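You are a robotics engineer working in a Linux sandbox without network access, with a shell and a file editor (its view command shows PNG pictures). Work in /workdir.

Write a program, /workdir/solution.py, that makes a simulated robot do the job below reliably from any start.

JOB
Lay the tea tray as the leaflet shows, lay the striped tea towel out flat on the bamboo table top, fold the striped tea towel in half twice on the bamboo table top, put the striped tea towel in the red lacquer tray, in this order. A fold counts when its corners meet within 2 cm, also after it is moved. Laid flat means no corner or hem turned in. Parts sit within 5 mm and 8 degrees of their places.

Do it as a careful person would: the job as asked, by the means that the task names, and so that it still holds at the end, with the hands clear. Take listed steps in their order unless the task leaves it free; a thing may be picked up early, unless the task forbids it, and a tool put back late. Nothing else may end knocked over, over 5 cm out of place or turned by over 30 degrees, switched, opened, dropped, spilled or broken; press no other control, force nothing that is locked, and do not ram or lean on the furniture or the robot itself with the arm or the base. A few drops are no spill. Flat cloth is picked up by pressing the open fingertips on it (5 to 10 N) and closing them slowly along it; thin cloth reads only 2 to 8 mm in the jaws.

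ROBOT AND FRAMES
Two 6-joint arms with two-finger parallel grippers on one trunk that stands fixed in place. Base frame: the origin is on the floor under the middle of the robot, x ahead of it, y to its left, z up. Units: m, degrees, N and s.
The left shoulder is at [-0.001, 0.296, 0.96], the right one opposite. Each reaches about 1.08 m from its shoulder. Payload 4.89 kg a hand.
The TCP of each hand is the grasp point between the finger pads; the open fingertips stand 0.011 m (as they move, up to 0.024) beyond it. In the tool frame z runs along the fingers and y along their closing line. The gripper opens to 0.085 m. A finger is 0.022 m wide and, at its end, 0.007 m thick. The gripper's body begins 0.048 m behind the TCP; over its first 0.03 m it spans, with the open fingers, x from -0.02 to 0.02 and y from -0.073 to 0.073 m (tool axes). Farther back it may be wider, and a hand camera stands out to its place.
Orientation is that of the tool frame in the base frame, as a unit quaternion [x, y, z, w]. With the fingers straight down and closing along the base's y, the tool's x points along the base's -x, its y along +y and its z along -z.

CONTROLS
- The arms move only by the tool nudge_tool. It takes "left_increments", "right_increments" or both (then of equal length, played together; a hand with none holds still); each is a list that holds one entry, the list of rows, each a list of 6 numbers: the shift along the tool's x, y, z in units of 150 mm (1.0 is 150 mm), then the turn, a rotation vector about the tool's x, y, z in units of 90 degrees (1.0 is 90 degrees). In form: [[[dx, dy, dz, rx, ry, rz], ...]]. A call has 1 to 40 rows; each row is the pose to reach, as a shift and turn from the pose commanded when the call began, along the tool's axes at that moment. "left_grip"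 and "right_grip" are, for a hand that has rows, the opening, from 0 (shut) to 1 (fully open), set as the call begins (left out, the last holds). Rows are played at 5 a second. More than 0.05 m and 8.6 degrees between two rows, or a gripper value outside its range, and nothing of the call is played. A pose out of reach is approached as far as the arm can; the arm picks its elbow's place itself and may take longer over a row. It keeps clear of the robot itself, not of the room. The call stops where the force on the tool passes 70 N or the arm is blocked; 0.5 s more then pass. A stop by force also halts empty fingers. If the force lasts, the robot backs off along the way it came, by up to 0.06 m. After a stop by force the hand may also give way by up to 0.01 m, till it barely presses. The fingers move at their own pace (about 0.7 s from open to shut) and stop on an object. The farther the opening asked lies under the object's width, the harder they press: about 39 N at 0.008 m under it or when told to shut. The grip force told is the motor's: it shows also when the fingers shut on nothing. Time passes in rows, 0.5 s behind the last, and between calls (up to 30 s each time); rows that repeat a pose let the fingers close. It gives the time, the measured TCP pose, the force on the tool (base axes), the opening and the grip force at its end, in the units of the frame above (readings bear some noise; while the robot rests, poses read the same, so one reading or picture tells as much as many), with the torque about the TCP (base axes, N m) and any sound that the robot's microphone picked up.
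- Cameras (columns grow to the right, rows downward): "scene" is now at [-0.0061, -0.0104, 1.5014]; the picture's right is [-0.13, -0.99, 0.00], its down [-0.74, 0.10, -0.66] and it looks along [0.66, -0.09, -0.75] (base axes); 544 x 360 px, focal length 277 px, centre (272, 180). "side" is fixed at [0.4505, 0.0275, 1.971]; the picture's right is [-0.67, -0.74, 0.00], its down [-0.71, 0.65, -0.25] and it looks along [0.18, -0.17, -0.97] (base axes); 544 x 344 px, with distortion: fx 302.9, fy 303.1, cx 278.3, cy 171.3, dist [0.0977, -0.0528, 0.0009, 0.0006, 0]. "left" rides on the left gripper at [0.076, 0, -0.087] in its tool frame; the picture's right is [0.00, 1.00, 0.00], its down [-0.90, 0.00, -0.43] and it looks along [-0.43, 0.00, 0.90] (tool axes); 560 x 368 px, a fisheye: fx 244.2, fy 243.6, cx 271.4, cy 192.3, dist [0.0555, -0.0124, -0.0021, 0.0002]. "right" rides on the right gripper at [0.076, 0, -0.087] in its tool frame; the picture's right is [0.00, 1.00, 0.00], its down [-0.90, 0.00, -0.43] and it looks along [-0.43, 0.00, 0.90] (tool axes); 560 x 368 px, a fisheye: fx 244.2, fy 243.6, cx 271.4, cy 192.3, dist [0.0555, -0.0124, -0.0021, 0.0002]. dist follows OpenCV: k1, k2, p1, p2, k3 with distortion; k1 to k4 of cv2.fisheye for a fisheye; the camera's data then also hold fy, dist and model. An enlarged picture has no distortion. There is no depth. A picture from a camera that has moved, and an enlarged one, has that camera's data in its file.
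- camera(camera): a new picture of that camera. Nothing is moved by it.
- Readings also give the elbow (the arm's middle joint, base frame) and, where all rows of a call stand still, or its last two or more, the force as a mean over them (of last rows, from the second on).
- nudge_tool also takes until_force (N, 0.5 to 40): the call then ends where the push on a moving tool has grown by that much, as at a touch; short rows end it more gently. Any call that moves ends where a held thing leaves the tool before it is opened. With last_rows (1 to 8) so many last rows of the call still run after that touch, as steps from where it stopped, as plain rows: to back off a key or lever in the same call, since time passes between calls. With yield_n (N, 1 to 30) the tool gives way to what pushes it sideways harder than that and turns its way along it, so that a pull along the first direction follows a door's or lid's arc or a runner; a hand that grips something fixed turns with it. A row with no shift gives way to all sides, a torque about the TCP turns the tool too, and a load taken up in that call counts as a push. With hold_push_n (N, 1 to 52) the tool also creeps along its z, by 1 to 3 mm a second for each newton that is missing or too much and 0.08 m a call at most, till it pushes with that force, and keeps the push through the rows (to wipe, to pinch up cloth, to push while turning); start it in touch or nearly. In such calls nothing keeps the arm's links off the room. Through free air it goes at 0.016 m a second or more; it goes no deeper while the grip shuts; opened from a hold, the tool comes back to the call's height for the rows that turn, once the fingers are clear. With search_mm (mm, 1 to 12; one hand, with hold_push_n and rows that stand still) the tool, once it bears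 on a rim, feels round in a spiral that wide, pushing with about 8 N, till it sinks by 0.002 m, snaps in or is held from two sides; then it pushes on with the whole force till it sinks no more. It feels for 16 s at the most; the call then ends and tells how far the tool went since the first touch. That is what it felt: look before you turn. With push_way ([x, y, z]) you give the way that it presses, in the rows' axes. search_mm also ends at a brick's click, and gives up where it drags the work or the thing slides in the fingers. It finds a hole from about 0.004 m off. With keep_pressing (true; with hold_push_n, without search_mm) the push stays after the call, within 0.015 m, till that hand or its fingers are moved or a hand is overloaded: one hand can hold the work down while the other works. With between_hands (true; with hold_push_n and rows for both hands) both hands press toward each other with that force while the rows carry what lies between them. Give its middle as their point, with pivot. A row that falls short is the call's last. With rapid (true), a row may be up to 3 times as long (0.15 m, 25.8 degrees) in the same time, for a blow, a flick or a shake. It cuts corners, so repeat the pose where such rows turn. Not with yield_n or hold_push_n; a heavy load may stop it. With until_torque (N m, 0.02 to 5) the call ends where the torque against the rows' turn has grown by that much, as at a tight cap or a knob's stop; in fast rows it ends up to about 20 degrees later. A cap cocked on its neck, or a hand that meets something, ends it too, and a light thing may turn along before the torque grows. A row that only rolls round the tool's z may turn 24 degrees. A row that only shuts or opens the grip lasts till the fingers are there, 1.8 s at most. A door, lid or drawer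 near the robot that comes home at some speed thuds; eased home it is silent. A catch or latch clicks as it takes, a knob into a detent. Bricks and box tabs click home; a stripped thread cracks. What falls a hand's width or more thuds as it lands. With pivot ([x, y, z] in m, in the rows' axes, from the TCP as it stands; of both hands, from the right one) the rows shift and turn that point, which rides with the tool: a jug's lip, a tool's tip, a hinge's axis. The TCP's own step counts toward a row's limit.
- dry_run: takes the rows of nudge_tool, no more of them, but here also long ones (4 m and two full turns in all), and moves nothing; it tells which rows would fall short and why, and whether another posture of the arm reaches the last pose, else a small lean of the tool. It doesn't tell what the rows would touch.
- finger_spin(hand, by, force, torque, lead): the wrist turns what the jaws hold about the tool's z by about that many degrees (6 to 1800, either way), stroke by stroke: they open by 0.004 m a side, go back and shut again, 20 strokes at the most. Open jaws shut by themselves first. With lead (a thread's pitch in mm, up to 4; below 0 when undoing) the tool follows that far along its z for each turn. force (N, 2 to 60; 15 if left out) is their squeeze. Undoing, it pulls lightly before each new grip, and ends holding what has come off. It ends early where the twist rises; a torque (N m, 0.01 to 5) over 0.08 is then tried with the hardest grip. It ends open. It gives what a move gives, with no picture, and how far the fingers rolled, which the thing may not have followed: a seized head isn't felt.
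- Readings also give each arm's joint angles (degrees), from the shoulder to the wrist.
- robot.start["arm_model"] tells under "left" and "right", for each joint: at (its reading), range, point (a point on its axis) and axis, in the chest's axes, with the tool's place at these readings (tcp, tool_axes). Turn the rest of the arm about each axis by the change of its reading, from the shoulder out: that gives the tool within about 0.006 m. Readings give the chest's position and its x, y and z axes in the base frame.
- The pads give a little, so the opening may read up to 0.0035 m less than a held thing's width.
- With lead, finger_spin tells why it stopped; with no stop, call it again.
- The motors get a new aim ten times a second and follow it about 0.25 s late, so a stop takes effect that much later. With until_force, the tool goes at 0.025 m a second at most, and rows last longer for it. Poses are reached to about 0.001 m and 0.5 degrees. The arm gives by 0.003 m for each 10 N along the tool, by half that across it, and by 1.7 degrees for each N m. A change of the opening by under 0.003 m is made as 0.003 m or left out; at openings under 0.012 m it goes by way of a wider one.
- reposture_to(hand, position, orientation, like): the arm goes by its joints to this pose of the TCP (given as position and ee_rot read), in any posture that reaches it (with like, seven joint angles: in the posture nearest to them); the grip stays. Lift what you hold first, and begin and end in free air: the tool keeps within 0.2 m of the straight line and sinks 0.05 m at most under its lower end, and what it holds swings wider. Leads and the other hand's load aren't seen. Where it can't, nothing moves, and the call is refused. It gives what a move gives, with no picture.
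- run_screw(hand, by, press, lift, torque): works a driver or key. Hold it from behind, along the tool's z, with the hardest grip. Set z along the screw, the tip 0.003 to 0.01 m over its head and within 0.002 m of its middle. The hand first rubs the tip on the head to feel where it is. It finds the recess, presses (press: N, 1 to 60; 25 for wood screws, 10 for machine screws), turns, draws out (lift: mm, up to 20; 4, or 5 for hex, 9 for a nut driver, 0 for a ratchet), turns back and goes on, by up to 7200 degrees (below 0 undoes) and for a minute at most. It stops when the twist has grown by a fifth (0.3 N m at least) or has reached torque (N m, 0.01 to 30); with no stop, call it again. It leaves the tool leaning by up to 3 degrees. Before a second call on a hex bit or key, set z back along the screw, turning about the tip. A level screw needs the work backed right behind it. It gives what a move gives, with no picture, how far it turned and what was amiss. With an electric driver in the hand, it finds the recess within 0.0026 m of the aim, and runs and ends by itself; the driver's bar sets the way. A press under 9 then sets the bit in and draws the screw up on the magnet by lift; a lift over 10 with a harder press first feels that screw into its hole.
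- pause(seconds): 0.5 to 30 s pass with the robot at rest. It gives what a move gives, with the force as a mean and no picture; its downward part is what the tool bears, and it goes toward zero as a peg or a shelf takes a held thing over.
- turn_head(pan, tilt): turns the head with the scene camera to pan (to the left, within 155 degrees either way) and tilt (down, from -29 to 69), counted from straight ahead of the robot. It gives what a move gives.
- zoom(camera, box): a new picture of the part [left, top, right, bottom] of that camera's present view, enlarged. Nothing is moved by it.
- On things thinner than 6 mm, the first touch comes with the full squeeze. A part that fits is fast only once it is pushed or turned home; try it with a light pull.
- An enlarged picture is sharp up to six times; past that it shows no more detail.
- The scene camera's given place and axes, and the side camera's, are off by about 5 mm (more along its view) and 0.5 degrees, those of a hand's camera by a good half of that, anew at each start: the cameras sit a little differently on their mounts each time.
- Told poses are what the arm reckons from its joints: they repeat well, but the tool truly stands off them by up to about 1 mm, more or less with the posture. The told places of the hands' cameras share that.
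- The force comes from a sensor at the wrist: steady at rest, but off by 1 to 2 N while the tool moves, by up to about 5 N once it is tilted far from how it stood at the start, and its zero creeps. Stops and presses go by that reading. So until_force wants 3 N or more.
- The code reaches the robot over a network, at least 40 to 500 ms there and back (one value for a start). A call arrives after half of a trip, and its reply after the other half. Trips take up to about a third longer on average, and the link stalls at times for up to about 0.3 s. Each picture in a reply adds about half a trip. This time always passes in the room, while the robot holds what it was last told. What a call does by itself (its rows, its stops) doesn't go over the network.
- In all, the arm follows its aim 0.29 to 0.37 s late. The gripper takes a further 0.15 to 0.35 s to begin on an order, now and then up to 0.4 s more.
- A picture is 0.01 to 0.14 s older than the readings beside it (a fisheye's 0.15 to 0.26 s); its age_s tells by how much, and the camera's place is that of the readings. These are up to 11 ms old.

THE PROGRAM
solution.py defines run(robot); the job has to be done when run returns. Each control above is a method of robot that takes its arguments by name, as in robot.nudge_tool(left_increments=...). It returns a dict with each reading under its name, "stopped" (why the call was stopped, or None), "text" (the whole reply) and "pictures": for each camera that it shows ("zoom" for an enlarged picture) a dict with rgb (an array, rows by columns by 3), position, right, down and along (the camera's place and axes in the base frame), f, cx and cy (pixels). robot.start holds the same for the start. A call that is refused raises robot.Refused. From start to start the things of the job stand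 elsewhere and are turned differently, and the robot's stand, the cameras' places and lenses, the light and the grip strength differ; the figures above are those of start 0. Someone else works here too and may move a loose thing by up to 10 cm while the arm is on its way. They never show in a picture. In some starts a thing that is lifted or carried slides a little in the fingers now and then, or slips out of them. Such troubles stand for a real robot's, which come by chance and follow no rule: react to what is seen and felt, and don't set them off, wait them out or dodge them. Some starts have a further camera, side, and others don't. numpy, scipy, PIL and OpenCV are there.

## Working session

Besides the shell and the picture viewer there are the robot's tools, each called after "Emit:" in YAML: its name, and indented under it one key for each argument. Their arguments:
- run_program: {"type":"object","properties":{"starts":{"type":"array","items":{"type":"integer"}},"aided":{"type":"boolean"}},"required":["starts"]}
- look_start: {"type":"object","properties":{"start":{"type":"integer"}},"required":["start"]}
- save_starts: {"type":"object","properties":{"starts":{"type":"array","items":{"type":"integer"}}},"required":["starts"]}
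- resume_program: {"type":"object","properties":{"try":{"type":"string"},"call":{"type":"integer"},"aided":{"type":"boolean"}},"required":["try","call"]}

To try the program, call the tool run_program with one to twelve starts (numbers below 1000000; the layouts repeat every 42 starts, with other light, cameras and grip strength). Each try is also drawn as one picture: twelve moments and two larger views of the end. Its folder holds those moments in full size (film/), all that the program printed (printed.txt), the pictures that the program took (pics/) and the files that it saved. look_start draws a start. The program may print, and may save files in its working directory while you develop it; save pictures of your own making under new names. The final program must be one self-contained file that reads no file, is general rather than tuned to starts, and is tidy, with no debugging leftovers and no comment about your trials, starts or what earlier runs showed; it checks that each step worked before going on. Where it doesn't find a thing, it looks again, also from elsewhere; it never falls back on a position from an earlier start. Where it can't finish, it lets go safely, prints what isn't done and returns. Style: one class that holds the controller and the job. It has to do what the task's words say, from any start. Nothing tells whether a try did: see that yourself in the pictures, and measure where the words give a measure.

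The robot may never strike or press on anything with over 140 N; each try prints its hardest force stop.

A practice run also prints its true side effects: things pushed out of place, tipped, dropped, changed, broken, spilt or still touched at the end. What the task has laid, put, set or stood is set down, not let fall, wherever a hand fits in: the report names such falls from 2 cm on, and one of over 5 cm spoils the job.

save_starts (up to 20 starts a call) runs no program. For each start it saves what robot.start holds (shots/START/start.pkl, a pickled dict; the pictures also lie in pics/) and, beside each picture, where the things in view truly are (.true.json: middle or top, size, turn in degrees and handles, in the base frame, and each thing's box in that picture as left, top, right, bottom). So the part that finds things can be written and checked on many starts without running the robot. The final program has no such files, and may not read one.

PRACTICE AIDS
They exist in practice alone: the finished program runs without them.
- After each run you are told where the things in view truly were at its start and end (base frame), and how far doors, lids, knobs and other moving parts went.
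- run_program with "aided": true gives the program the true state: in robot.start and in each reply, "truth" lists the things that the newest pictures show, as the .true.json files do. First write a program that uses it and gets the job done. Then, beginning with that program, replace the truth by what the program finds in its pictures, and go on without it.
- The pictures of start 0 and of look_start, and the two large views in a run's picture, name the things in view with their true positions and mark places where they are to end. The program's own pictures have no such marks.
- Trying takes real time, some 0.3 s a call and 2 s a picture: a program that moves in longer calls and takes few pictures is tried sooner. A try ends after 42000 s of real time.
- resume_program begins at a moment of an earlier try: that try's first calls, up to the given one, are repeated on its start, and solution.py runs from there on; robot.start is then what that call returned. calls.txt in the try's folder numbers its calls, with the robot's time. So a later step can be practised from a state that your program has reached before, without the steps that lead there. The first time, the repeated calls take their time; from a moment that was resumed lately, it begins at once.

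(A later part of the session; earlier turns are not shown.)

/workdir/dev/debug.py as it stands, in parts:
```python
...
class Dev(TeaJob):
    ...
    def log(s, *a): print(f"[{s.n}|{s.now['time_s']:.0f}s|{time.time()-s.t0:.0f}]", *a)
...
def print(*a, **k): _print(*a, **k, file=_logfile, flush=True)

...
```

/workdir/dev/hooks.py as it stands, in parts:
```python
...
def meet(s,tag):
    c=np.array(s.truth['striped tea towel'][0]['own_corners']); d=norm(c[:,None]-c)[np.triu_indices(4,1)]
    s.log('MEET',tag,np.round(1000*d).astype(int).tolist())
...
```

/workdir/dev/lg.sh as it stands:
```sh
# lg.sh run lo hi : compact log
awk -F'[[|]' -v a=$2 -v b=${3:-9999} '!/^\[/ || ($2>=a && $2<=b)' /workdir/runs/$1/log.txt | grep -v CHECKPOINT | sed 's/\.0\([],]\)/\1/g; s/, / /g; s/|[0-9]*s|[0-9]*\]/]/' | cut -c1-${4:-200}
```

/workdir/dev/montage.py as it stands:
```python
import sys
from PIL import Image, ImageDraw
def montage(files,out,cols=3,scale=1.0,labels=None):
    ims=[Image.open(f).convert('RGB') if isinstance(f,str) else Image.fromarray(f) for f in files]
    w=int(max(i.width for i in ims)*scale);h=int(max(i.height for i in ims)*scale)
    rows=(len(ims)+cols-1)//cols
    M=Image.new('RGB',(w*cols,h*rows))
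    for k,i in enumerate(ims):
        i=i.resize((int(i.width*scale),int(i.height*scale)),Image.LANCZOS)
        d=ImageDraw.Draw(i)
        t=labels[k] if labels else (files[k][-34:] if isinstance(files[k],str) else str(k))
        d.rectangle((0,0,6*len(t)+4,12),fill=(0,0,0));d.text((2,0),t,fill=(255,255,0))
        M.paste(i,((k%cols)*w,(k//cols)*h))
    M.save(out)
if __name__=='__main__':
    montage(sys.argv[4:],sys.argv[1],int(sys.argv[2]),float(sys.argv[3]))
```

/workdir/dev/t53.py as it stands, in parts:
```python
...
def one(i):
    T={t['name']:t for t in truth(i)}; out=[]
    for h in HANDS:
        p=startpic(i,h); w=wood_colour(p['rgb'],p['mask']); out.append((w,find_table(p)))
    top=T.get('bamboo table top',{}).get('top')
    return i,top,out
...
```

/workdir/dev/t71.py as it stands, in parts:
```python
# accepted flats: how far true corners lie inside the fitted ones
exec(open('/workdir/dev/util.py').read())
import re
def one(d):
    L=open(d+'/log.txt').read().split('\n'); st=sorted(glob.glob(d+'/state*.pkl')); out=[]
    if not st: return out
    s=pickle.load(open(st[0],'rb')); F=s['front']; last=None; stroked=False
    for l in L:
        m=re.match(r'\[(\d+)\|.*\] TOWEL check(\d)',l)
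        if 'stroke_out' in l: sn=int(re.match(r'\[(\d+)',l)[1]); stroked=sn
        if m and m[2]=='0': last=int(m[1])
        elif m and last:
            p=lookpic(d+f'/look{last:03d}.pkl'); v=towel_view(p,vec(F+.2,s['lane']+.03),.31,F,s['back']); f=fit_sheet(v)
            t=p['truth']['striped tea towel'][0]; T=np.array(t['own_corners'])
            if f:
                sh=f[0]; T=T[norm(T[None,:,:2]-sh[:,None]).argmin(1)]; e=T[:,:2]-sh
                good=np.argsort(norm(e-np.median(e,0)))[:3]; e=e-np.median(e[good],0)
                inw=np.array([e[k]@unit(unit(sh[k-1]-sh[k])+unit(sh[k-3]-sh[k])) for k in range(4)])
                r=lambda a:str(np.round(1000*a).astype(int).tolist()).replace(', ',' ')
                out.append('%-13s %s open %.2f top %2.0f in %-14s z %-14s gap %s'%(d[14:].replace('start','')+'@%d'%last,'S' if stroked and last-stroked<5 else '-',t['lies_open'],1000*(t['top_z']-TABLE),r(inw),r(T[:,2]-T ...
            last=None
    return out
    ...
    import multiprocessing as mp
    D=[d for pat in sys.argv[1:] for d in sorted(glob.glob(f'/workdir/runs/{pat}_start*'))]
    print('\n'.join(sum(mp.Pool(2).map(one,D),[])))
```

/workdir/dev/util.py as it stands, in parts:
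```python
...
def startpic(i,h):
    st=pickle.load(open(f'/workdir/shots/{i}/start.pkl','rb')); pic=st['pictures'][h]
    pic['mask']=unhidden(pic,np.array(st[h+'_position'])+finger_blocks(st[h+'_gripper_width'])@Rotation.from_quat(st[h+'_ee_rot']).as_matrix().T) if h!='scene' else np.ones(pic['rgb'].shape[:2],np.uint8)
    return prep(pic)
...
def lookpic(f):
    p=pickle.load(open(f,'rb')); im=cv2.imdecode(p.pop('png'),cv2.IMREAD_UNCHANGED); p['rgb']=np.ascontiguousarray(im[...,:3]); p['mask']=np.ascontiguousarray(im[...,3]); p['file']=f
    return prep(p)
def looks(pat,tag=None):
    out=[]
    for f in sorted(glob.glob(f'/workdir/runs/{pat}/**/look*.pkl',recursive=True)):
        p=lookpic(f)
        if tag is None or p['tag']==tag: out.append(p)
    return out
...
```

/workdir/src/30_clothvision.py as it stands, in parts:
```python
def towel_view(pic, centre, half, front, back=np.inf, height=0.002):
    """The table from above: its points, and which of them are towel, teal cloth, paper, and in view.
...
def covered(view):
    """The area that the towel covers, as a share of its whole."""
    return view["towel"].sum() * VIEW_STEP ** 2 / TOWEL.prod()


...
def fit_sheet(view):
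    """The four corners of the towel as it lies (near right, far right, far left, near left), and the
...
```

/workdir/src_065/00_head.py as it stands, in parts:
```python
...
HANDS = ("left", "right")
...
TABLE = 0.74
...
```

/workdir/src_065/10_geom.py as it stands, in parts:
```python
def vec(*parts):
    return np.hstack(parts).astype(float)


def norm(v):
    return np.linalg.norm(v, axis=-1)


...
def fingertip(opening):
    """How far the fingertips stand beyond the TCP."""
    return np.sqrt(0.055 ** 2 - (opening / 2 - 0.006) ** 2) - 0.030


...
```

```bash
cd /workdir; cat dev/util.py | head -40; cat > dev/t72.py <<'E'
# fold-2 error budget
exec(open('/workdir/dev/util.py').read())
import re
def tip(n,h): return np.array(n[h+'_position'])+fingertip(n[h+'_gripper_width'])*Rotation.from_quat(n[h+'_ee_rot']).as_matrix()[:,2]
rows=[]
for pat in sys.argv[1:]:
  for d in sorted(glob.glob(f'/workdir/runs/{pat}_start*')):
    fs=sorted(glob.glob(d+'/look*.pkl')); P=[pickle.load(open(f,'rb')) for f in fs]
    st=sorted(glob.glob(d+'/state*.pkl'))
    if not st: continue
    s=pickle.load(open(st[0],'rb')); O=vec(s['front'],s['wall'],TABLE)
    for i in range(len(P)-3):
        if [p['tag'] for p in P[i:i+4]]==['faces','faces','snap','survey']:
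            a,b=P[i+1]['now'],P[i+2]['now']; C=[1000*(np.array(p['truth']['striped tea towel'][0]['own_corners'])-O) for p in (P[i-1],P[i+1],P[i+2],P[i+3])]
            top=np.argsort(C[0][:,0])[:2]; bot=np.argsort(C[0][:,0])[2:]; r=lambda v:str(np.round(v).astype(int).tolist()).replace(', ',' ')
            T={k+h[0]:1000*(tip(q,h)-O) for k,q in (('a',a),('b',b)) for h in HANDS}
            bx=C[0][bot,0].max(); m=T['al'][0]-(bx-298)
            pred=T['bl'][0]+m-bx
            print(d.split('/')[-1].replace('start',''),fs[i+3][-7:-4],'bx',r(bx),'tips',r(T['al']),r(T['ar']),'->',r(T['bl']),r(T['br']),'m',r(m),'pred',r(pred),'| top0',r(C[0][top]-T['al']),'top1',r(C[1][top]-T['al']),'top2',r(C[2][top]-T['bl']),'bmove',r([(C[k][bot]-C[0][bot]).mean(0)[:2] for k in (1,2,3)]),'end',r(C[3][top,:2].mean(0)-C[3][bot,:2].mean(0)))
E
python3 dev/t72.py 065 066
```

```text
import glob, json, pickle, sys
sys.path.insert(0,'/workdir/dev')
from montage import montage
from PIL import Image
for f in sorted(glob.glob('/workdir/src/[0-3]*.py')): exec(compile(open(f).read(),f,'exec'))
np.set_printoptions(precision=4, suppress=True, linewidth=200)
def truth(i):
    T={}
    for f in glob.glob(f'/workdir/shots/{i}/pics/*.true.json'):
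        for t in json.load(open(f))['things']: T[t['name'],tuple(t.get('centre',t.get('top')))]=t
    return list(T.values())
def prep(pic):
    pic['tone']=toned(pic['rgb'],pic['mask']); return pic
def startpic(i,h):
    st=pickle.load(open(f'/workdir/shots/{i}/start.pkl','rb')); pic=st['pictures'][h]
    pic['mask']=unhidden(pic,np.array(st[h+'_position'])+finger_blocks(st[h+'_gripper_width'])@Rotation.from_quat(st[h+'_ee_rot']).as_matrix().T) if h!='scene' else np.ones(pic['rgb'].shape[:2],np.uint8)
    return prep(pic)
def filepic(f):
    pic={k:(np.array(v) if isinstance(v,list) else v) for k,v in json.load(open(f.replace('.png','.json'))).items()}
    pic['rgb']=np.array(Image.open(f).convert('RGB')); pic['mask']=np.ones(pic['rgb'].shape[:2],np.uint8)
    return prep(pic)
def disp(tone,seen=None):
    im=np.clip(tone*np.array([190,150,95]),0,255).astype(np.uint8)
    if seen is not None: im[~seen]=im[~seen]//2+np.array([60,0,60],np.uint8)
    return im
def flip(im): return np.ascontiguousarray(im[::-1,::-1])
def lookpic(f):
    p=pickle.load(open(f,'rb')); im=cv2.imdecode(p.pop('png'),cv2.IMREAD_UNCHANGED); p['rgb']=np.ascontiguousarray(im[...,:3]); p['mask']=np.ascontiguousarray(im[...,3]); p['file']=f
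    return prep(p)
def looks(pat,tag=None):
    out=[]
    for f in sorted(glob.glob(f'/workdir/runs/{pat}/**/look*.pkl',recursive=True)):
        p=lookpic(f)
        if tag is None or p['tag']==tag: out.append(p)
    return out
def drawview(pic,view,marks=(),truthc=None):
    tone,seen=sample(pic,view['points']); im=np.ascontiguousarray(disp(tone,seen)); o=view['points'][0,0,:2]
    px=lambda p:tuple(np.round((np.asarray(p)[:2]-o)/VIEW_STEP).astype(int)[::-1].tolist())
    im[view['towel']&~grown(view['towel'],-1)]=(255,255,0)
    tips=find_tips(view)
065_100 292 bx 278 tips [-13 576 6] [-13 443 5] -> [262 561 10] [256 432 12] m 7 pred -8 | top0 [[-8 17 -9] [-4 19 -9]] top1 [[-5 16 20] [0 15 17]] top2 [[0 15 22] [2 11 18]] bmove [[0 0] [0 0] [0 13]] end [-6 0]
065_103 213 bx 284 tips [-12 565 6] [-13 432 5] -> [265 552 10] [260 427 11] m 2 pred -17 | top0 [[-6 18 -4] [0 19 -6]] top1 [[-2 14 16] [4 14 13]] top2 [[-3 14 18] [-2 11 15]] bmove [[0 0] [0 1] [1 12]] end [-10 0]
065_107 202 bx 283 tips [-13 574 5] [-13 446 5] -> [267 565 12] [265 439 12] m 2 pred -14 | top0 [[-10 25 -6] [-1 26 -5]] top1 [[-6 18 22] [4 17 20]] top2 [[0 16 23] [-4 13 20]] bmove [[0 0] [0 1] [2 21]] end [-6 6]
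065_107 627 bx 275 tips [-13 577 6] [-12 447 5] -> [263 568 11] [259 442 11] m 10 pred -2 | top0 [[-8 24 -7] [-7 23 -8]] top1 [[-5 18 22] [-5 16 18]] top2 [[0 17 23] [5 13 20]] bmove [[0 0] [4 2] [6 7]] end [-2 0]
065_111 228 bx 282 tips [-12 565 6] [-13 434 5] -> [262 558 8] [268 432 13] m 4 pred -17 | top0 [[-8 21 -5] [-2 21 -7]] top1 [[-5 15 19] [1 15 16]] top2 [[0 15 21] [-1 11 17]] bmove [[0 0] [2 1] [1 26]] end [-12 2]
065_112 228 bx 278 tips [-13 574 7] [-12 444 5] -> [262 567 9] [262 440 13] m 7 pred -9 | top0 [[-8 21 -8] [-4 21 -13]] top1 [[-5 15 18] [-3 13 15]] top2 [[2 14 20] [6 10 16]] bmove [[0 0] [2 1] [2 25]] end [-5 -1]
065_86 401 bx 273 tips [-11 567 5] [-14 430 3] -> [263 558 12] [265 426 18] m 14 pred 4 | top0 [[-16 20 -6] [-7 13 11]] top1 [[-12 14 18] [-3 17 22]] top2 [[14 11 19] [-2 17 23]] bmove [[0 0] [1 0] [0 9]] end [3 0]
065_86 645 bx 270 tips [-11 567 6] [-14 435 4] -> [264 560 9] [259 428 17] m 17 pred 11 | top0 [[-12 22 -15] [-11 19 -2]] top1 [[-11 15 17] [-8 15 18]] top2 [[12 11 19] [2 14 19]] bmove [[0 0] [2 0] [0 21]] end [5 0]
065_87 273 bx 280 tips [-12 569 4] [-13 434 4] -> [265 555 12] [260 425 13] m 6 pred -9 | top0 [[-12 17 -8] [-4 16 -7]] top1 [[-12 10 14] [-3 10 12]] top2 [[8 10 14] [6 8 12]] bmove [[0 0] [0 -1] [0 5]] end [4 -5]
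065_88 241 bx 276 tips [-13 573 5] [-12 442 5] -> [270 566 10] [261 440 11] m 9 pred 4 | top0 [[-11 20 -4] [-2 22 -2]] top1 [[-6 15 17] [0 17 21]] top2 [[9 11 18] [-4 16 22]] bmove [[0 0] [3 0] [5 12]] end [0 3]
065_91 283 bx 276 tips [-12 561 6] [-13 430 5] -> [265 553 8] [260 425 11] m 10 pred -1 | top0 [[-7 19 -19] [-4 19 -13]] top1 [[-7 11 14] [-4 14 19]] top2 [[11 9 16] [1 14 20]] bmove [[0 0] [1 0] [0 22]] end [0 -1]
065_93 288 bx 276 tips [-13 569 5] [-12 436 4] -> [269 548 10] [250 424 12] m 9 pred 2 | top0 [[-6 20 2] [-4 20 -14]] top1 [[-9 9 12] [-9 9 11]] top2 [[6 10 13] [14 7 11]] bmove [[-1 1] [-3 2] [-3 12]] end [10 -12]
065_95 285 bx 274 tips [-12 552 5] [-9 420 6] -> [263 555 10] [262 426 12] m 12 pred 1 | top0 [[-10 23 -13] [-9 22 7]] top1 [[-5 17 18] [-5 18 22]] top2 [[6 13 19] [0 17 22]] bmove [[0 0] [2 0] [2 30]] end [-3 4]
065_96 202 bx 279 tips [-12 559 6] [-12 429 6] -> [266 551 10] [260 426 10] m 7 pred -6 | top0 [[-10 23 -11] [-4 23 -3]] top1 [[-5 16 18] [1 17 20]] top2 [[7 12 19] [-5 16 21]] bmove [[0 0] [2 0] [4 30]] end [-4 0]
066_253 300 bx 274 tips [-13 579 5] [-13 450 6] -> [267 571 11] [260 446 10] m 11 pred 4 | top0 [[-5 19 2] [-3 22 -18]] top1 [[-10 7 11] [-12 7 9]] top2 [[7 8 11] [17 5 8]] bmove [[-5 0] [-7 1] [-6 16]] end [14 -15]
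066_258 241 bx 278 tips [-12 561 6] [-14 425 5] -> [260 550 11] [263 418 11] m 8 pred -11 | top0 [[-5 15 -9] [-1 18 -8]] top1 [[-3 16 19] [3 15 17]] top2 [[-3 16 21] [-2 13 18]] bmove [[0 0] [2 0] [4 34]] end [-14 5]
066_260 262 bx 282 tips [-13 578 5] [-13 444 5] -> [270 560 10] [257 433 12] m 3 pred -9 | top0 [[-8 17 -11] [-1 20 -8]] top1 [[-8 12 16] [1 13 14]] top2 [[6 12 16] [4 10 15]] bmove [[0 0] [0 1] [1 12]] end [2 -7]
066_266 391 bx 277 tips [-13 556 5] [-13 422 4] -> [266 546 10] [264 418 14] m 8 pred -4 | top0 [[-10 16 -7] [-6 18 -7]] top1 [[-8 12 15] [-5 12 13]] top2 [[3 12 16] [6 8 13]] bmove [[0 0] [2 1] [2 17]] end [0 -3]
066_267 387 bx 280 tips [-13 550 5] [-13 417 5] -> [266 540 10] [266 411 12] m 5 pred -9 | top0 [[-7 19 -7] [6 8 0]] top1 [[-6 16 20] [14 4 4]] top2 [[0 14 21] [-12 3 3]] bmove [[0 0] [4 2] [2 18]] end [-14 -6]
066_269 352 bx 276 tips [-12 567 6] [-14 437 5] -> [266 559 9] [262 432 12] m 10 pred 0 | top0 [[-10 18 -15] [-7 18 2]] top1 [[-9 14 16] [-3 15 18]] top2 [[12 10 18] [0 14 20]] bmove [[0 0] [2 2] [2 18]] end [2 -1]
066_270 262 bx 276 tips [-13 558 6] [-13 424 5] -> [262 553 9] [263 424 12] m 9 pred -5 | top0 [[-8 21 -7] [-6 22 -9]] top1 [[-7 15 19] [-4 14 17]] top2 [[3 15 21] [7 11 18]] bmove [[0 0] [3 1] [4 14]] end [-6 6]
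066_272 202 bx 276 tips [-13 557 5] [-13 426 5] -> [264 542 11] [259 417 12] m 9 pred -4 | top0 [[-9 18 -9] [-4 20 -8]] top1 [[-6 15 18] [-2 15 15]] top2 [[2 15 19] [4 12 16]] bmove [[0 0] [1 1] [0 19]] end [-2 -2]
066_273 217 bx 274 tips [-12 549 5] [-14 418 4] -> [262 548 11] [264 419 10] m 12 pred -1 | top0 [[-11 18 -4] [-8 22 -13]] top1 [[-7 16 19] [-5 16 17]] top2 [[1 14 19] [7 11 18]] bmove [[0 0] [2 0] [2 31]] end [-3 3]
066_274 202 bx 276 tips [-13 562 5] [-12 429 5] -> [264 550 10] [262 420 11] m 9 pred -2 | top0 [[-9 20 -9] [-3 19 -8]] top1 [[-12 8 11] [-4 9 10]] top2 [[10 8 13] [8 6 12]] bmove [[-1 1] [0 0] [0 8]] end [3 -6]
```

```bash
cd /workdir; cat > dev/t73.py <<'E'
# where does the error of the far hem's estimate come from?
exec(open('/workdir/dev/util.py').read())
import re
for pat in sys.argv[1:]:
  for d in sorted(glob.glob(f'/workdir/runs/{pat}_start*')):
    fs=sorted(glob.glob(d+'/look*.pkl')); P=[pickle.load(open(f,'rb')) for f in fs]
    st=sorted(glob.glob(d+'/state*.pkl'))
    if not st: continue
    s=pickle.load(open(st[0],'rb')); r=lambda v:str(np.round(1000*np.array(v),0).astype(int).tolist()).replace(', ',' ')
    top=[p['truth']['bamboo table top'][0] for p in P if 'bamboo table top' in p['truth']][0]
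    F=top['top'][0]-.345
    for i in range(len(P)-3):
        if [p['tag'] for p in P[i:i+4]]==['faces','faces','snap','survey']:
            out=[]
            js=[j for j in range(i) if P[j]['tag']=='survey'][-5:]
            for j in js:
                p=lookpic(fs[j]); v=towel_view(p,vec(s['front']+.2,s['lane']+.03),.31,s['front'],s['back']); f=fit_sheet(v)
                if f is None: continue
                sh=f[0]; C=np.array(p['truth']['striped tea towel'][0]['own_corners'])
                e=[]
                for k in range(4):
                    near=C[norm(C[:,:2]-sh[k])<.03]
                    if len(near): e.append((k,sh[k,0]-(near[:,0].max() if k in(1,2) else near[:,0].min())))
                out.append(('F' if covered(v)>.8 else 'H')+' '.join('%s%+.0f'%('nffn'[k],1000*x) for k,x in e))
                if j==js[-1]: out.append('farR-farL %.0f'%(1000*(sh[1,0]-sh[2,0])))
            print(d.split('/')[-1].replace('start',''),fs[i+3][-7:-4],'front',r([s['front']-F]),' | '.join(out))
E
python3 dev/t73.py 065 066
```

```text
065_100 292 front [-6] Fn-6 f-1 f-4 n-14 | Fn-6 f-1 f-4 n-6 | Hn-4 n-2 | Hf-0 n-3 | Hf-1 n+1 | farR-farL -8
065_103 213 front [-6] Fn-4 f-3 f-3 n-4 | Fn-4 f-3 f-2 n-4 | Hn-4 n-5 | Hf-3 n-8 | Hf-4 n-3 | farR-farL -9
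065_107 202 front [-4] Fn-6 f+2 f-13 n-8 | Fn-4 f-2 f-2 n-2 | Hn-3 n-3 | Hf-2 n-2 | Hf-2 n+4 | farR-farL -9
065_107 627 front [-4] Fn-1 f-1 f-2 n-21 | Fn-1 f-1 f-2 n-10 | Hn-5 n-3 | Hf+2 n-4 | Hf-0 n+3 | farR-farL -4
065_111 228 front [-6] Fn-5 f-4 f-1 n-17 | Fn-5 f-4 f-4 n-8 | Hn-4 n-5 | Hf-4 n-7 | Hf-3 n-3 | farR-farL -6
065_112 228 front [-6] Fn-3 f+1 f+3 n-14 | Fn-2 f-1 f+1 n-6 | Hn-2 n-4 | Hf-2 n-5 | Hf-2 n+0 | farR-farL -4
065_86 401 front [-2] Fn-14 f+4 f+12 n+1 | Fn-4 f+5 f+2 n+1 | Hn+0 n+1 | Hf+4 n+0 | Hf+3 n+10 | farR-farL -6
065_86 645 front [-2] Fn-10 f+4 f+1 n+1 | Fn-2 f+4 f+2 n+2 | Hn+1 n+0 | Hf+6 n+1 | Hf+5 n+6 | farR-farL -7
065_87 273 front [-4] Fn-4 f-11 n-4 | Fn-2 f+0 f-1 n-1 | Hn-4 n-3 | Hf+1 n-2 | Hf+0 n+5 | farR-farL -11
065_88 241 front [-4] Fn+1 f-6 f+1 n-4 | Fn+1 f-5 f+1 n-4 | Hn-1 n-2 | Hf+6 n-1 | Hf+5 n+7 | farR-farL -10
065_91 283 front [-8] Fn-2 f-2 f+9 n-7 | Fn-4 f-3 f+3 n-6 | Hn-6 n-6 | Hf+2 n-3 | Hf+2 n+3 | farR-farL -7
065_93 288 front [-4] Fn-16 f-13 f+5 n-15 | Fn-2 f-4 f+2 n-2 | Hn-4 n-3 | Hf+4 n-4 | Hf+3 n-3 | farR-farL -16
065_95 285 front [-2] Fn-1 f+0 f+0 n-4 | Fn-1 f+0 f+1 n-3 | Hn-1 n-4 | Hf+3 n-1 | Hf+2 n+1 | farR-farL -3
065_96 202 front [-6] Fn-11 n-12 | Fn-2 f-4 f-0 n-4 | Hn-5 n-4 | Hf+1 n-3 | Hf-0 n+7 | farR-farL -8
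066_253 300 front [-6] Fn-14 f+1 f+3 n-1 | Fn-5 f+2 f+5 n-0 | Hn-3 n-3 | Hf+3 n-2 | Hf+3 n-1 | farR-farL -8
066_258 241 front [-8] Fn-6 f-0 f-3 n-7 | Hn-4 n-5 | Hf-2 n-7 | Hf-2 n+4 | Hf-3 n+1 | farR-farL -3
066_260 262 front [-8] Fn-8 f-6 f-1 n-15 | Fn-6 f-5 f-1 n-4 | Hn-6 n-4 | Hf+0 n-2 | Hf+1 n+6 | farR-farL -13
066_266 391 front [-4] Fn-3 f+2 f-1 n-20 | Fn-3 f+2 f-1 n-10 | Hn-2 n-3 | Hf+0 n-2 | Hf+0 n+1 | farR-farL -7
066_267 387 front [-6] Fn-3 f+10 f-0 n-21 | Fn-3 f+9 f-0 n-12 | Hn-4 n-5 | Hf-2 n-6 | Hf-3 n-3 | farR-farL -6
066_269 352 front [-4] Fn-3 f+3 f+9 n-5 | Fn-3 f+2 f+4 n-4 | Hn-6 n-6 | Hf+2 n-0 | Hf+2 n+5 | farR-farL -9
066_270 262 front [-6] Fn-2 f-4 f+0 n-22 | Fn-3 f-4 f+1 n-12 | Hn-4 n-7 | Hf-0 n-5 | Hf-1 n-0 | farR-farL -4
066_272 202 front [-6] Fn-11 f+3 f-7 n-5 | Fn-5 f+1 f-5 n-2 | Hn-4 n-4 | Hf+0 n-4 | Hf+0 n+2 | farR-farL -7
066_273 217 front [-6] Fn-9 f-2 f-6 n-9 | Fn-5 f-2 f-3 n-6 | Hn-3 n-4 | Hf+1 n-4 | Hf-0 n+4 | farR-farL -3
066_274 202 front [-6] Fn-4 f-0 n-5 | Fn-1 f-2 f-1 n-1 | Hn-3 n-3 | Hf+2 n-3 | Hf+1 n+4 | farR-farL -8
```

```bash
cd /workdir; sh dev/lg.sh 066_start257 120 150 210 | head -30; echo; sh dev/lg.sh 066_start257 270 295 210;  echo; sh dev/lg.sh 066_start267 127 149 210; sh dev/lg.sh 066_start267 241 250 210; echo; sh dev/lg.sh 066_start269 150 175 210; python3 -c "
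import json,glob
for t in json.load(open('shots/0/pics/'+[f.split('/')[-1] for f in glob.glob('shots/0/pics/*scene.true.json')][0]))['things']:
    if 'table' in t['name']: print(t)"
```

```text
[120] inspect_tray [[0.8327 -0.5344 87.7449]] -> None
[120] lay_tea_tray [] -> None
[123] find_red_tray [] -> [[0.781 0.0782] -19.44]
[125] TOWEL check0 [[222 621 1] [220 498 1] [282 394 1] [374 508 1]] 0.24 0.815 [0.0852 0.0852]
[125] SHEET False ([72 164 228 205] 0.0089 [1 1 9 34]) area 0.223
[128]    push 8 [8 7.8]
[129] pinch {'left': [0.7508 -0.1008 0.7665 -95.8917 -1.0265 -9.9472] 'right': [0.8037 -0.2686 0.7665 93.3602 -0.5861 9.9828]}  [0.0036 0.0064]
[129] take_ends ['view'] -> True
[131] TOWEL carry [[275 603 336] [243 531 100] [269 386 329] [331 426 232]] 0.15 1.084 [0.0032 0.0056]
[133] TOWEL carry [[277 687 338] [306 781 124] [222 635 32] [292 753 137]] 0.12 1.078 [0.0032 0]
Taking the towel anew: the towel has left the fingers.
[139] put_towel_down [] -> None
[142] find_red_tray [] -> [[0.7812 0.0785] -19.6986]
[144] TOWEL check0 [[86 388 33] [253 488 10] [283 466 1] [295 430 54]] 0.26 0.794 [0.0508 0.0852]
[144] SHEET False ([85 268 133 283] 0.0329 [7 17 31 16]) area 0.267
[147]    push 8 [7.2]
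[148] pinch {'right': [0.8425 -0.1999 0.7649 45 0 0]}  [0.0081]
[148] take_outermost ['view' 45 0.01] -> right
Taking the towel anew: the towel has left the fingers.
Traceback (most recent call last):
  File "solution.py" line 1897 in run
    s.work(); s.log('END')
    ~~~~~~^^
  File "solution.py" line 1748 in work
    step()
    ~~~~^^
  File "solution.py" line 1732 in put_towel_away
    return self.put_in_tray(self.second_fold(self.first_fold(self.spread_towel(lying))))
                                                             ~~~~~~~~~~~~~~~~~^^^^^^^
  File "solution.py" line 1405 in spread_towel

Taking the towel anew: the towel has left the fingers.
[271] TOWEL carry [[256 733 298] [263 470 133] [259 280 323] [278 560 148]] 0.14 1.074 [0.0023 0.0029]
[271] hang_taut [[0.8012 -0.1834 1.0578] 0.4335 {'left': -90 'right': 90}] -> 0.365
[273] TOWEL carry [[44 664 5] [241 412 1] [58 218 23] [228 503 1]] 0.46 0.775 [0.0023 0.0029]
[275] lay_doubled [] -> None
[278] TOWEL check0 [[35 683 2] [241 410 1] [50 225 13] [228 501 1]] 0.5 0.76 [0.0504 0.0852]
[278] SHEET False ([237 116 247 428] 0.0156 [6 0 3 6]) area 0.489
[278] put_leaflet_back ['view'] -> None
[281]    push 8 [6.7 8.5]
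[282] pinch {'left': [0.7393 -0.282 0.7673 -50.5969 12.6954 -15.454] 'right': [0.5823 -0.4361 0.7665 67.7153 3.7921 9.2531]}  [0.0048 0.0036]
[282] take_short_edge ['view'] -> {'left': 0 'right': 118.3123}
[283] STOP stopped in row 4 (left hand): the held thing left the tool; the commanded pose is now the measured one
[283] SHORT left [0.6315 -0.1422 1.1357 0 3.5643 -3.5066] [0.7226 -0.2568 0.869 -41.8586 11.1264 -13.739] [] [ 36.  64.  36. 118.  86.  -5.]
[283] SHORT right [0.633 -0.3431 1.1347 118.3123 0 0] [0.5902 -0.421 0.868 76.5661 3.3642 7.7682] [] [-19.  15. 117. 133.  82. -95.]
[284] TOWEL carry [[50 673 3] [228 372 2] [61 246 118] [227 471 1]] 0.45 0.859 [0 0.0036]
Taking the towel anew: the towel has left the fingers.
[291] put_towel_down [] -> None
[293] find_red_tray [] -> [[0.7809 0.0789] -19.6538]
[295] TOWEL check0 [[282 614 7] [218 376 1] [98 258 16] [304 430 5]] 0.31 0.795 [0.0504 0.0848]
[295] SHEET False ([291 106 109 383] 0.0251 [7 1 3 2]) area 0.306
Traceback (most recent call last):
  File "solution.py" line 1897 in run
    s.work(); s.log('END')
    ~~~~~~^^
  File "solution.py" line 1748 in work
    step()
    ~~~~^^
  File "solution.py" line 1732 in put_towel_away
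    return self.put_in_tray(self.second_fold(self.first_fold(self.spread_towel(lying))))
                                                             ~~~~~~~~~~~~~~~~~^^^^^^^
  File "solution.py" line 1405 in spread_towel
    sheet = lies_as(view TOWEL 0.012 0.035)
  File "solution.py" line 1868 in lies_as
    if time.time()-S.t0>LIMIT and size.prod()>.1: raise KeyError('time')
                                                  ^^^^^^^^^^^^^^^^^^^^^^
KeyError: 'time'


[127] TOWEL carry [[353 559 11] [34 537 18] [21 265 1] [364 318 1]] 0.89 0.781 [0.0023 0.0023]
[129] draw_over_edge [{'right': -0 'left': 44.5246}] -> None
[132] TOWEL check0 [[359 559 1] [34 537 18] [21 265 1] [363 288 1]] 0.95 0.761 [0.0504 0.0851]
[132] SHEET False ([358 271 346 299] 0.0033 [8 7 4 22]) area 0.950
[135]    push 8 [9.5 8.8]
[136] pinch {'left': [0.4877 -0.0543 0.7649 -107.0634 -0 -0] 'right': [0.4799 -0.3064 0.7649 97.5365 -0 0]}  [0.0064 0.0037]
[136] take_edge [{'left': [[0.4643 -0.0282] [-0.2934 -0.956] [0.956 -0.2934]] 'right': [[0.4526 -0.3281] [-0.1312 0.9914] [0.9914 0.1312]]}] -> {'left': -90 'right': 90.0}
[137] STOP stopped in row 5 (left hand): the held thing left the tool; the commanded pose is now the measured one
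[137] SHORT left [0.683 -0.0254 1.1247 -90 0 0] [0.5323 -0.0492 0.8833 -103.325 -0.0188 -0.161] [] [ 33.  30.  90. 121.  90. -70.]
[137] SHORT right [0.683 -0.2621 1.1247 90 0 0] [0.5266 -0.2949 0.8847 95.9149 -0.0084 0.1618] [] [ -1.   9. 121. 130.  90. -97.]
[138] TOWEL carry [[349 567 2] [26 495 18] [93 278 111] [351 279 1]] 0.82 0.873 [0 0.0032]
Taking the towel anew: the towel has left the fingers.
[145] put_towel_down [] -> None
[147] find_red_tray [] -> [[0.6171 0.1794] -19.44]
[149] TOWEL check0 [[327 619 1] [162 400 3] [100 266 4] [259 409 1]] 0.48 0.794 [0.0499 0.0851]
[149] SHEET False ([96 286 266 501] 0.049 [19 2 18 117]) area 0.479
Taking the towel anew: the towel has left the fingers.
Taking the towel anew: the towel has left the fingers.
[241] TOWEL check0 [[352 626 8] [13 580 19] [28 299 1] [380 338 1]] 0.99 0.759 [0 0.0851]
[241] SHEET True ([355 290 353 295] 0.0028 [4 1 1 10]) area 0.988
[244]    push 8 [8.5 9]
[245] pinch {'left': [0.4619 -0.014 0.7649 -84.0371 0 -0] 'right': [0.4844 -0.2711 0.7649 96.2884 -0 0]}  [0.0069 0.0023]
[245] take_edge [{'left': [[0.4302 0.0008] [0.1039 -0.9946] [0.9946 0.1039]] 'right': [[0.4566 -0.2923] [-0.1095 0.994] [0.994 0.1095]]}] -> {'left': -90 'right': 90.0}
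[246] STOP stopped in row 4 (left hand): the held thing left the tool; the commanded pose is now the measured one
[246] SHORT left [0.533 -0.0225 1.1347 -90 0 0] [0.4779 -0.0178 0.8847 -85.218 -0.0708 -0.2463] [] [ 33.  23. 102. 125.  90. -52.]
[246] SHORT right [0.533 -0.265 1.1347 90 0 0] [0.4957 -0.2681 0.885 95.0284 -0.0071 0.162] [] [  2.   6. 125. 131.  90. -93.]
[247] TOWEL carry [[314 612 7] [-9 515 8] [64 303 120] [327 323 1]] 0.79 0.875 [0 0.0023]
Taking the towel anew: the towel has left the fingers.

[150] pinch {'left': [0.5864 -0.0688 0.7665 -43.5929 7.2426 -6.8953] 'right': [0.8877 -0.3011 0.7665 133.0977 -6.8324 7.3019]}  [0.0036 0.0036]
[150] take_ends ['view'] -> True
[152] TOWEL carry [[270 714 315] [289 484 103] [270 331 336] [265 583 114]] 0.18 1.076 [0.0036 0.0031]
[154] TOWEL carry [[269 742 319] [291 496 133] [270 305 338] [271 573 151]] 0.13 1.078 [0.0036 0.0031]
[154] hang_taut [[0.8032 -0.1188 1.0578] 0.4335 {'left': -90 'right': 90}] -> 0.4038
[156] TOWEL carry [[71 677 17] [249 429 20] [70 244 37] [226 509 1]] 0.47 0.777 [0.0036 0.0031]
[158] lay_doubled [] -> None
[161] TOWEL check0 [[51 665 1] [252 427 20] [54 235 19] [225 505 1]] 0.53 0.766 [0.0501 0.0851]
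[161] SHEET False ([279 110 250 464] 0.0088 [12 1 2 4]) area 0.533
[161] put_leaflet_back ['view'] -> None
[164]    push 8 [6.3 8.6]
[165] pinch {'left': [0.7645 -0.2262 0.7673 -53.7825 11.817 -16.1356] 'right': [0.5962 -0.3851 0.7665 69.7168 3.4666 9.3799]}  [0.0053 0.0031]
[165] take_short_edge ['view'] -> {'left': 0 'right': 123.4993}
[166] STOP stopped in row 4 (left hand): the held thing left the tool; the commanded pose is now the measured one
[166] SHORT left [0.635 -0.0739 1.1347 0 0 0] [0.7475 -0.2031 0.8605 -45.5605 10.0812 -13.7126] [] [ 32.  61.  44. 121.  84. -12.]
[166] SHORT right [0.635 -0.2836 1.1347 123.4993 0 0] [0.6022 -0.3707 0.863 77.8757 2.9524 7.8395] [] [-13.  17. 116. 134.  82. -91.]
[167] TOWEL carry [[51 648 1] [245 390 9] [64 253 117] [220 482 1]] 0.46 0.857 [0 0.0028]
Taking the towel anew: the towel has left the fingers.
[174] put_towel_down [] -> None
{'name': 'bamboo table top', 'top': [0.834, -0.12, 0.74], 'size': [0.93, 0.69], 'yaw': -90.0}
```

```bash
cd /workdir; python3 dev/t61.py 7 066_257:120-444
```

```text
(no output)
```

View /workdir/view/m.jpg

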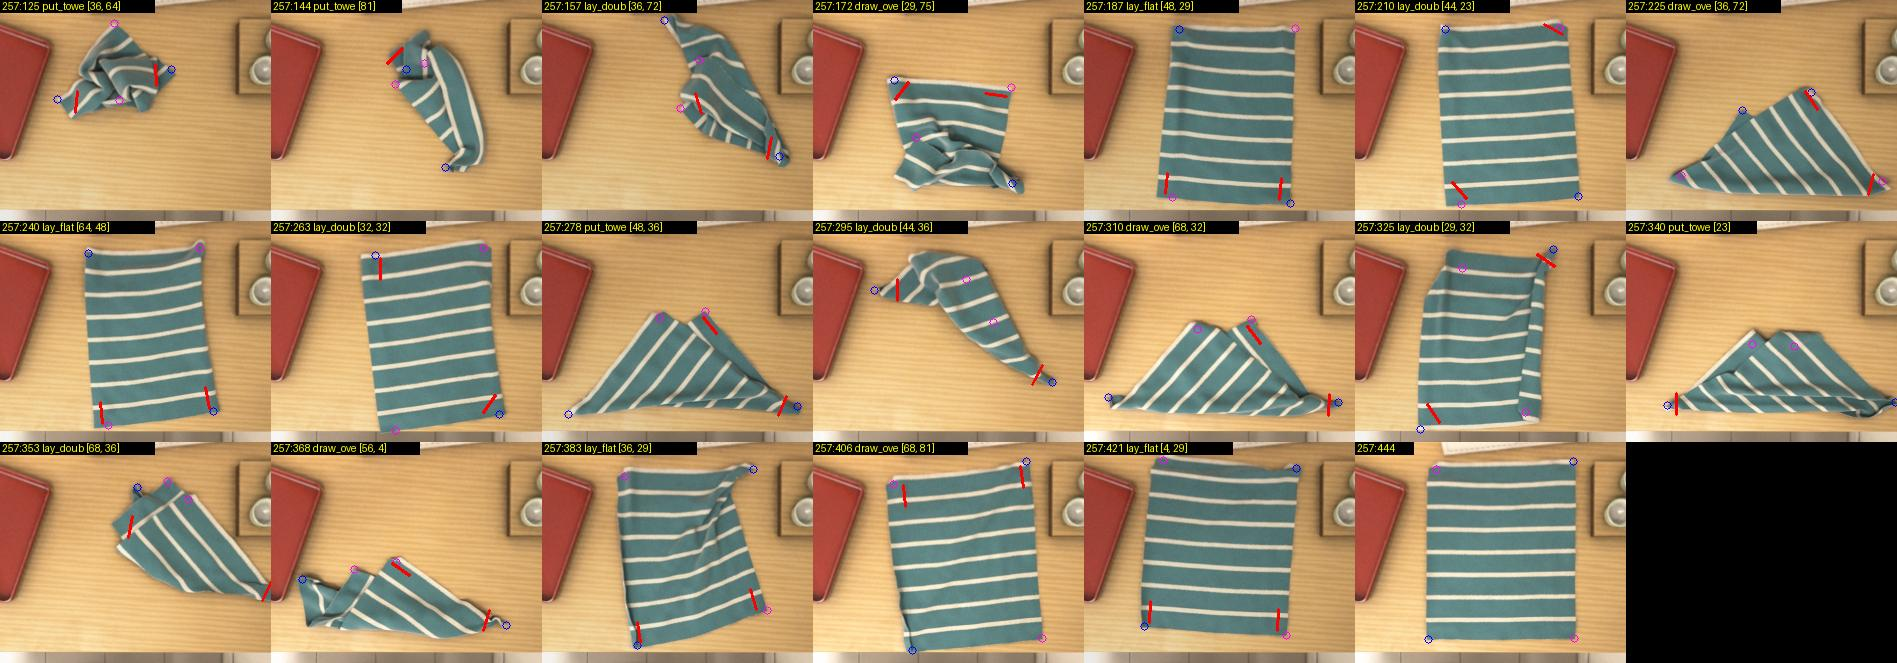

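```bash
cd /workdir; grep -E "SHEET|TOWEL check" runs/066_start257/log.txt | sed -n '9,20p' | cut -c1-170; cat > dev/t74.py <<'E'
# pinch widths vs losses
import re,sys,glob,collections
rows=[]
for pat in sys.argv[1:]:
  for d in sorted(glob.glob(f'/workdir/runs/{pat}_start*')):
    L=open(d+'/log.txt').read().split('\n')
    for i,l in enumerate(L):
        m=re.match(r'\[(\d+)\|.*?\] pinch (\{.*\}) (\w*) (\[.*\])',l)
        if not m: continue
        P=eval(m[2]); W=eval(m[4]); kind=re.match(r'\[.*?\] (\w+)',L[i+1]); kind=kind[1] if kind else 'none'
        nxt=[x for x in L[i+1:i+14] if 'TOWEL carry' in x][:3]
        ws=[eval(x[x.rindex('['):]) for x in nxt]
        for h,w in zip(P,W):
            k=('left','right').index(h); lost=[j for j,v in enumerate(ws) if v[k]<.0008]
            rows.append((kind,h,w,lost[:1],d.split('/')[-1],m[1],m[3]))
for kind in ('take_ends','take_short_edge','take_edge'):
  for h in ('left','right'):
    R=[r for r in rows if r[:2]==(kind,h)]
    print(kind,h,len(R),'retry',sum(bool(r[6]) for r in R),[(f'{lo}-{hi}',sum(lo<=1e3*r[2]<hi and bool(r[3]) for r in R),sum(lo<=1e3*r[2]<hi for r in R)) for lo,hi in ((0,2.6),(2.6,3.4),(3.4,4.2),(4.2,5.5),(5.5,7),(7,20))])
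print([(r[4],r[5],r[0][5:],r[1][0],r[2],r[3]) for r in rows if r[3] and r[0].startswith('take_') and r[0]!='take_outermost'])
E
python3 dev/t74.py 049 052 053 059 065 066
```

```text
[187|423s|727] TOWEL check0 [[363, 545, 1], [26, 560, 1], [14, 324, 1], [364, 313, 1]] 0.85 0.756 [0.0501, 0.0852]
[187|423s|727] SHEET False ([354.0, 243.0, 344.0, 267.0], 0.0028, [5.0, 2.0, 0.0, 2.0]) area 0.849
[210|479s|894] TOWEL check0 [[362, 556, 1], [12, 523, 1], [28, 289, 1], [365, 327, 1]] 0.89 0.759 [0.0, 0.0852]
[210|479s|894] SHEET False ([356.0, 259.0, 354.0, 269.0], 0.0016, [6.0, 11.0, 9.0, 3.0]) area 0.891
[225|520s|1003] TOWEL check0 [[237, 365, 13], [70, 626, 1], [201, 504, 4], [59, 223, 8]] 0.51 0.766 [0.0504, 0.0852]
[225|520s|1003] SHEET False ([274.0, 165.0, 201.0, 460.0], 0.0102, [16.0, 6.0, 9.0, 25.0]) area 0.510
[240|560s|1096] TOWEL check0 [[357, 559, 1], [12, 519, 3], [41, 310, 1], [366, 338, 1]] 0.77 0.766 [0.0501, 0.0852]
[240|560s|1096] SHEET False ([330.0, 229.0, 353.0, 247.0], 0.0046, [2.0, 11.0, 7.0, 3.0]) area 0.778
[263|615s|1248] TOWEL check0 [[353, 528, 1], [3, 488, 1], [34, 280, 1], [366, 311, 1]] 0.85 0.755 [0.0, 0.0852]
[263|615s|1248] SHEET False ([353.0, 254.0, 353.0, 246.0], 0.0067, [1.0, 7.0, 3.0, 5.0]) area 0.845
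[278|656s|1344] TOWEL check0 [[35, 683, 2], [241, 410, 1], [50, 225, 13], [228, 501, 1]] 0.5 0.76 [0.0504, 0.0852]
[278|656s|1344] SHEET False ([237.0, 116.0, 247.0, 428.0], 0.0156, [6.0, 0.0, 3.0, 6.0]) area 0.489
take_ends left 267 retry 2 [('0-2.6', 1, 61), ('2.6-3.4', 0, 70), ('3.4-4.2', 1, 54), ('4.2-5.5', 2, 39), ('5.5-7', 2, 28), ('7-20', 1, 15)]
take_ends right 267 retry 2 [('0-2.6', 0, 57), ('2.6-3.4', 0, 86), ('3.4-4.2', 0, 49), ('4.2-5.5', 0, 28), ('5.5-7', 2, 28), ('7-20', 0, 19)]
take_short_edge left 209 retry 3 [('0-2.6', 1, 62), ('2.6-3.4', 0, 54), ('3.4-4.2', 0, 35), ('4.2-5.5', 4, 30), ('5.5-7', 0, 13), ('7-20', 1, 15)]
take_short_edge right 209 retry 3 [('0-2.6', 0, 59), ('2.6-3.4', 0, 72), ('3.4-4.2', 1, 31), ('4.2-5.5', 0, 22), ('5.5-7', 1, 16), ('7-20', 1, 9)]
take_edge left 206 retry 2 [('0-2.6', 0, 74), ('2.6-3.4', 0, 67), ('3.4-4.2', 0, 26), ('4.2-5.5', 0, 20), ('5.5-7', 3, 15), ('7-20', 1, 4)]
take_edge right 206 retry 2 [('0-2.6', 0, 95), ('2.6-3.4', 0, 76), ('3.4-4.2', 0, 12), ('4.2-5.5', 0, 14), ('5.5-7', 0, 7), ('7-20', 0, 2)]
[('049_start10', '193', 'ends', 'l', 0.0015, [0]), ('049_start19', '116', 'short_edge', 'l', 0.0079, [0]), ('049_start6', '391', 'ends', 'l', 0.0051, [0]), ('049_start6', '772', 'ends', 'l', 0.004, [0]), ('053_start52', '147', 'short_edge', 'r', 0.0036, [0]), ('053_start59', '116', 'short_edge', 'r', 0.0077, [0]), ('059_start110', '241', 'short_edge', 'l', 0.0052, [0]), ('059_start128', '502', 'edge', 'l', 0.006, [0]), ('059_start128', '744', 'short_edge', 'r', 0.0065, [0]), ('059_start141', '181', 'edge', 'l', 0.0077, [0]), ('059_start141', '490', 'ends', 'l', 0.0067, [0]), ('059_start168', '481', 'ends', 'l', 0.0053, [1]), ('065_start86', '131', 'ends', 'r', 0.0058, [0]), ('065_start86', '179', 'ends', 'l', 0.0079, [0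]), ('065_start86', '196', 'ends', 'l', 0.0068, [0]), ('065_start86', '256', 'short_edge', 'l', 0.0043, [0]), ('066_start257', '129', 'ends', 'r', 0.0064, [1]), ('066_start257', '282', 'short_edge', 'l', 0.0048, [0]), ('066_start258', '384', 'short_edge', 'l', 0.0024, [1]), ('066_start267', '136', 'edge', 'l', 0.0064, [0]), ('066_start267', '245', 'edge', 'l', 0.0069, [0]), ('066_start269', '165', 'short_edge', 'l', 0.0053, [0])]
```

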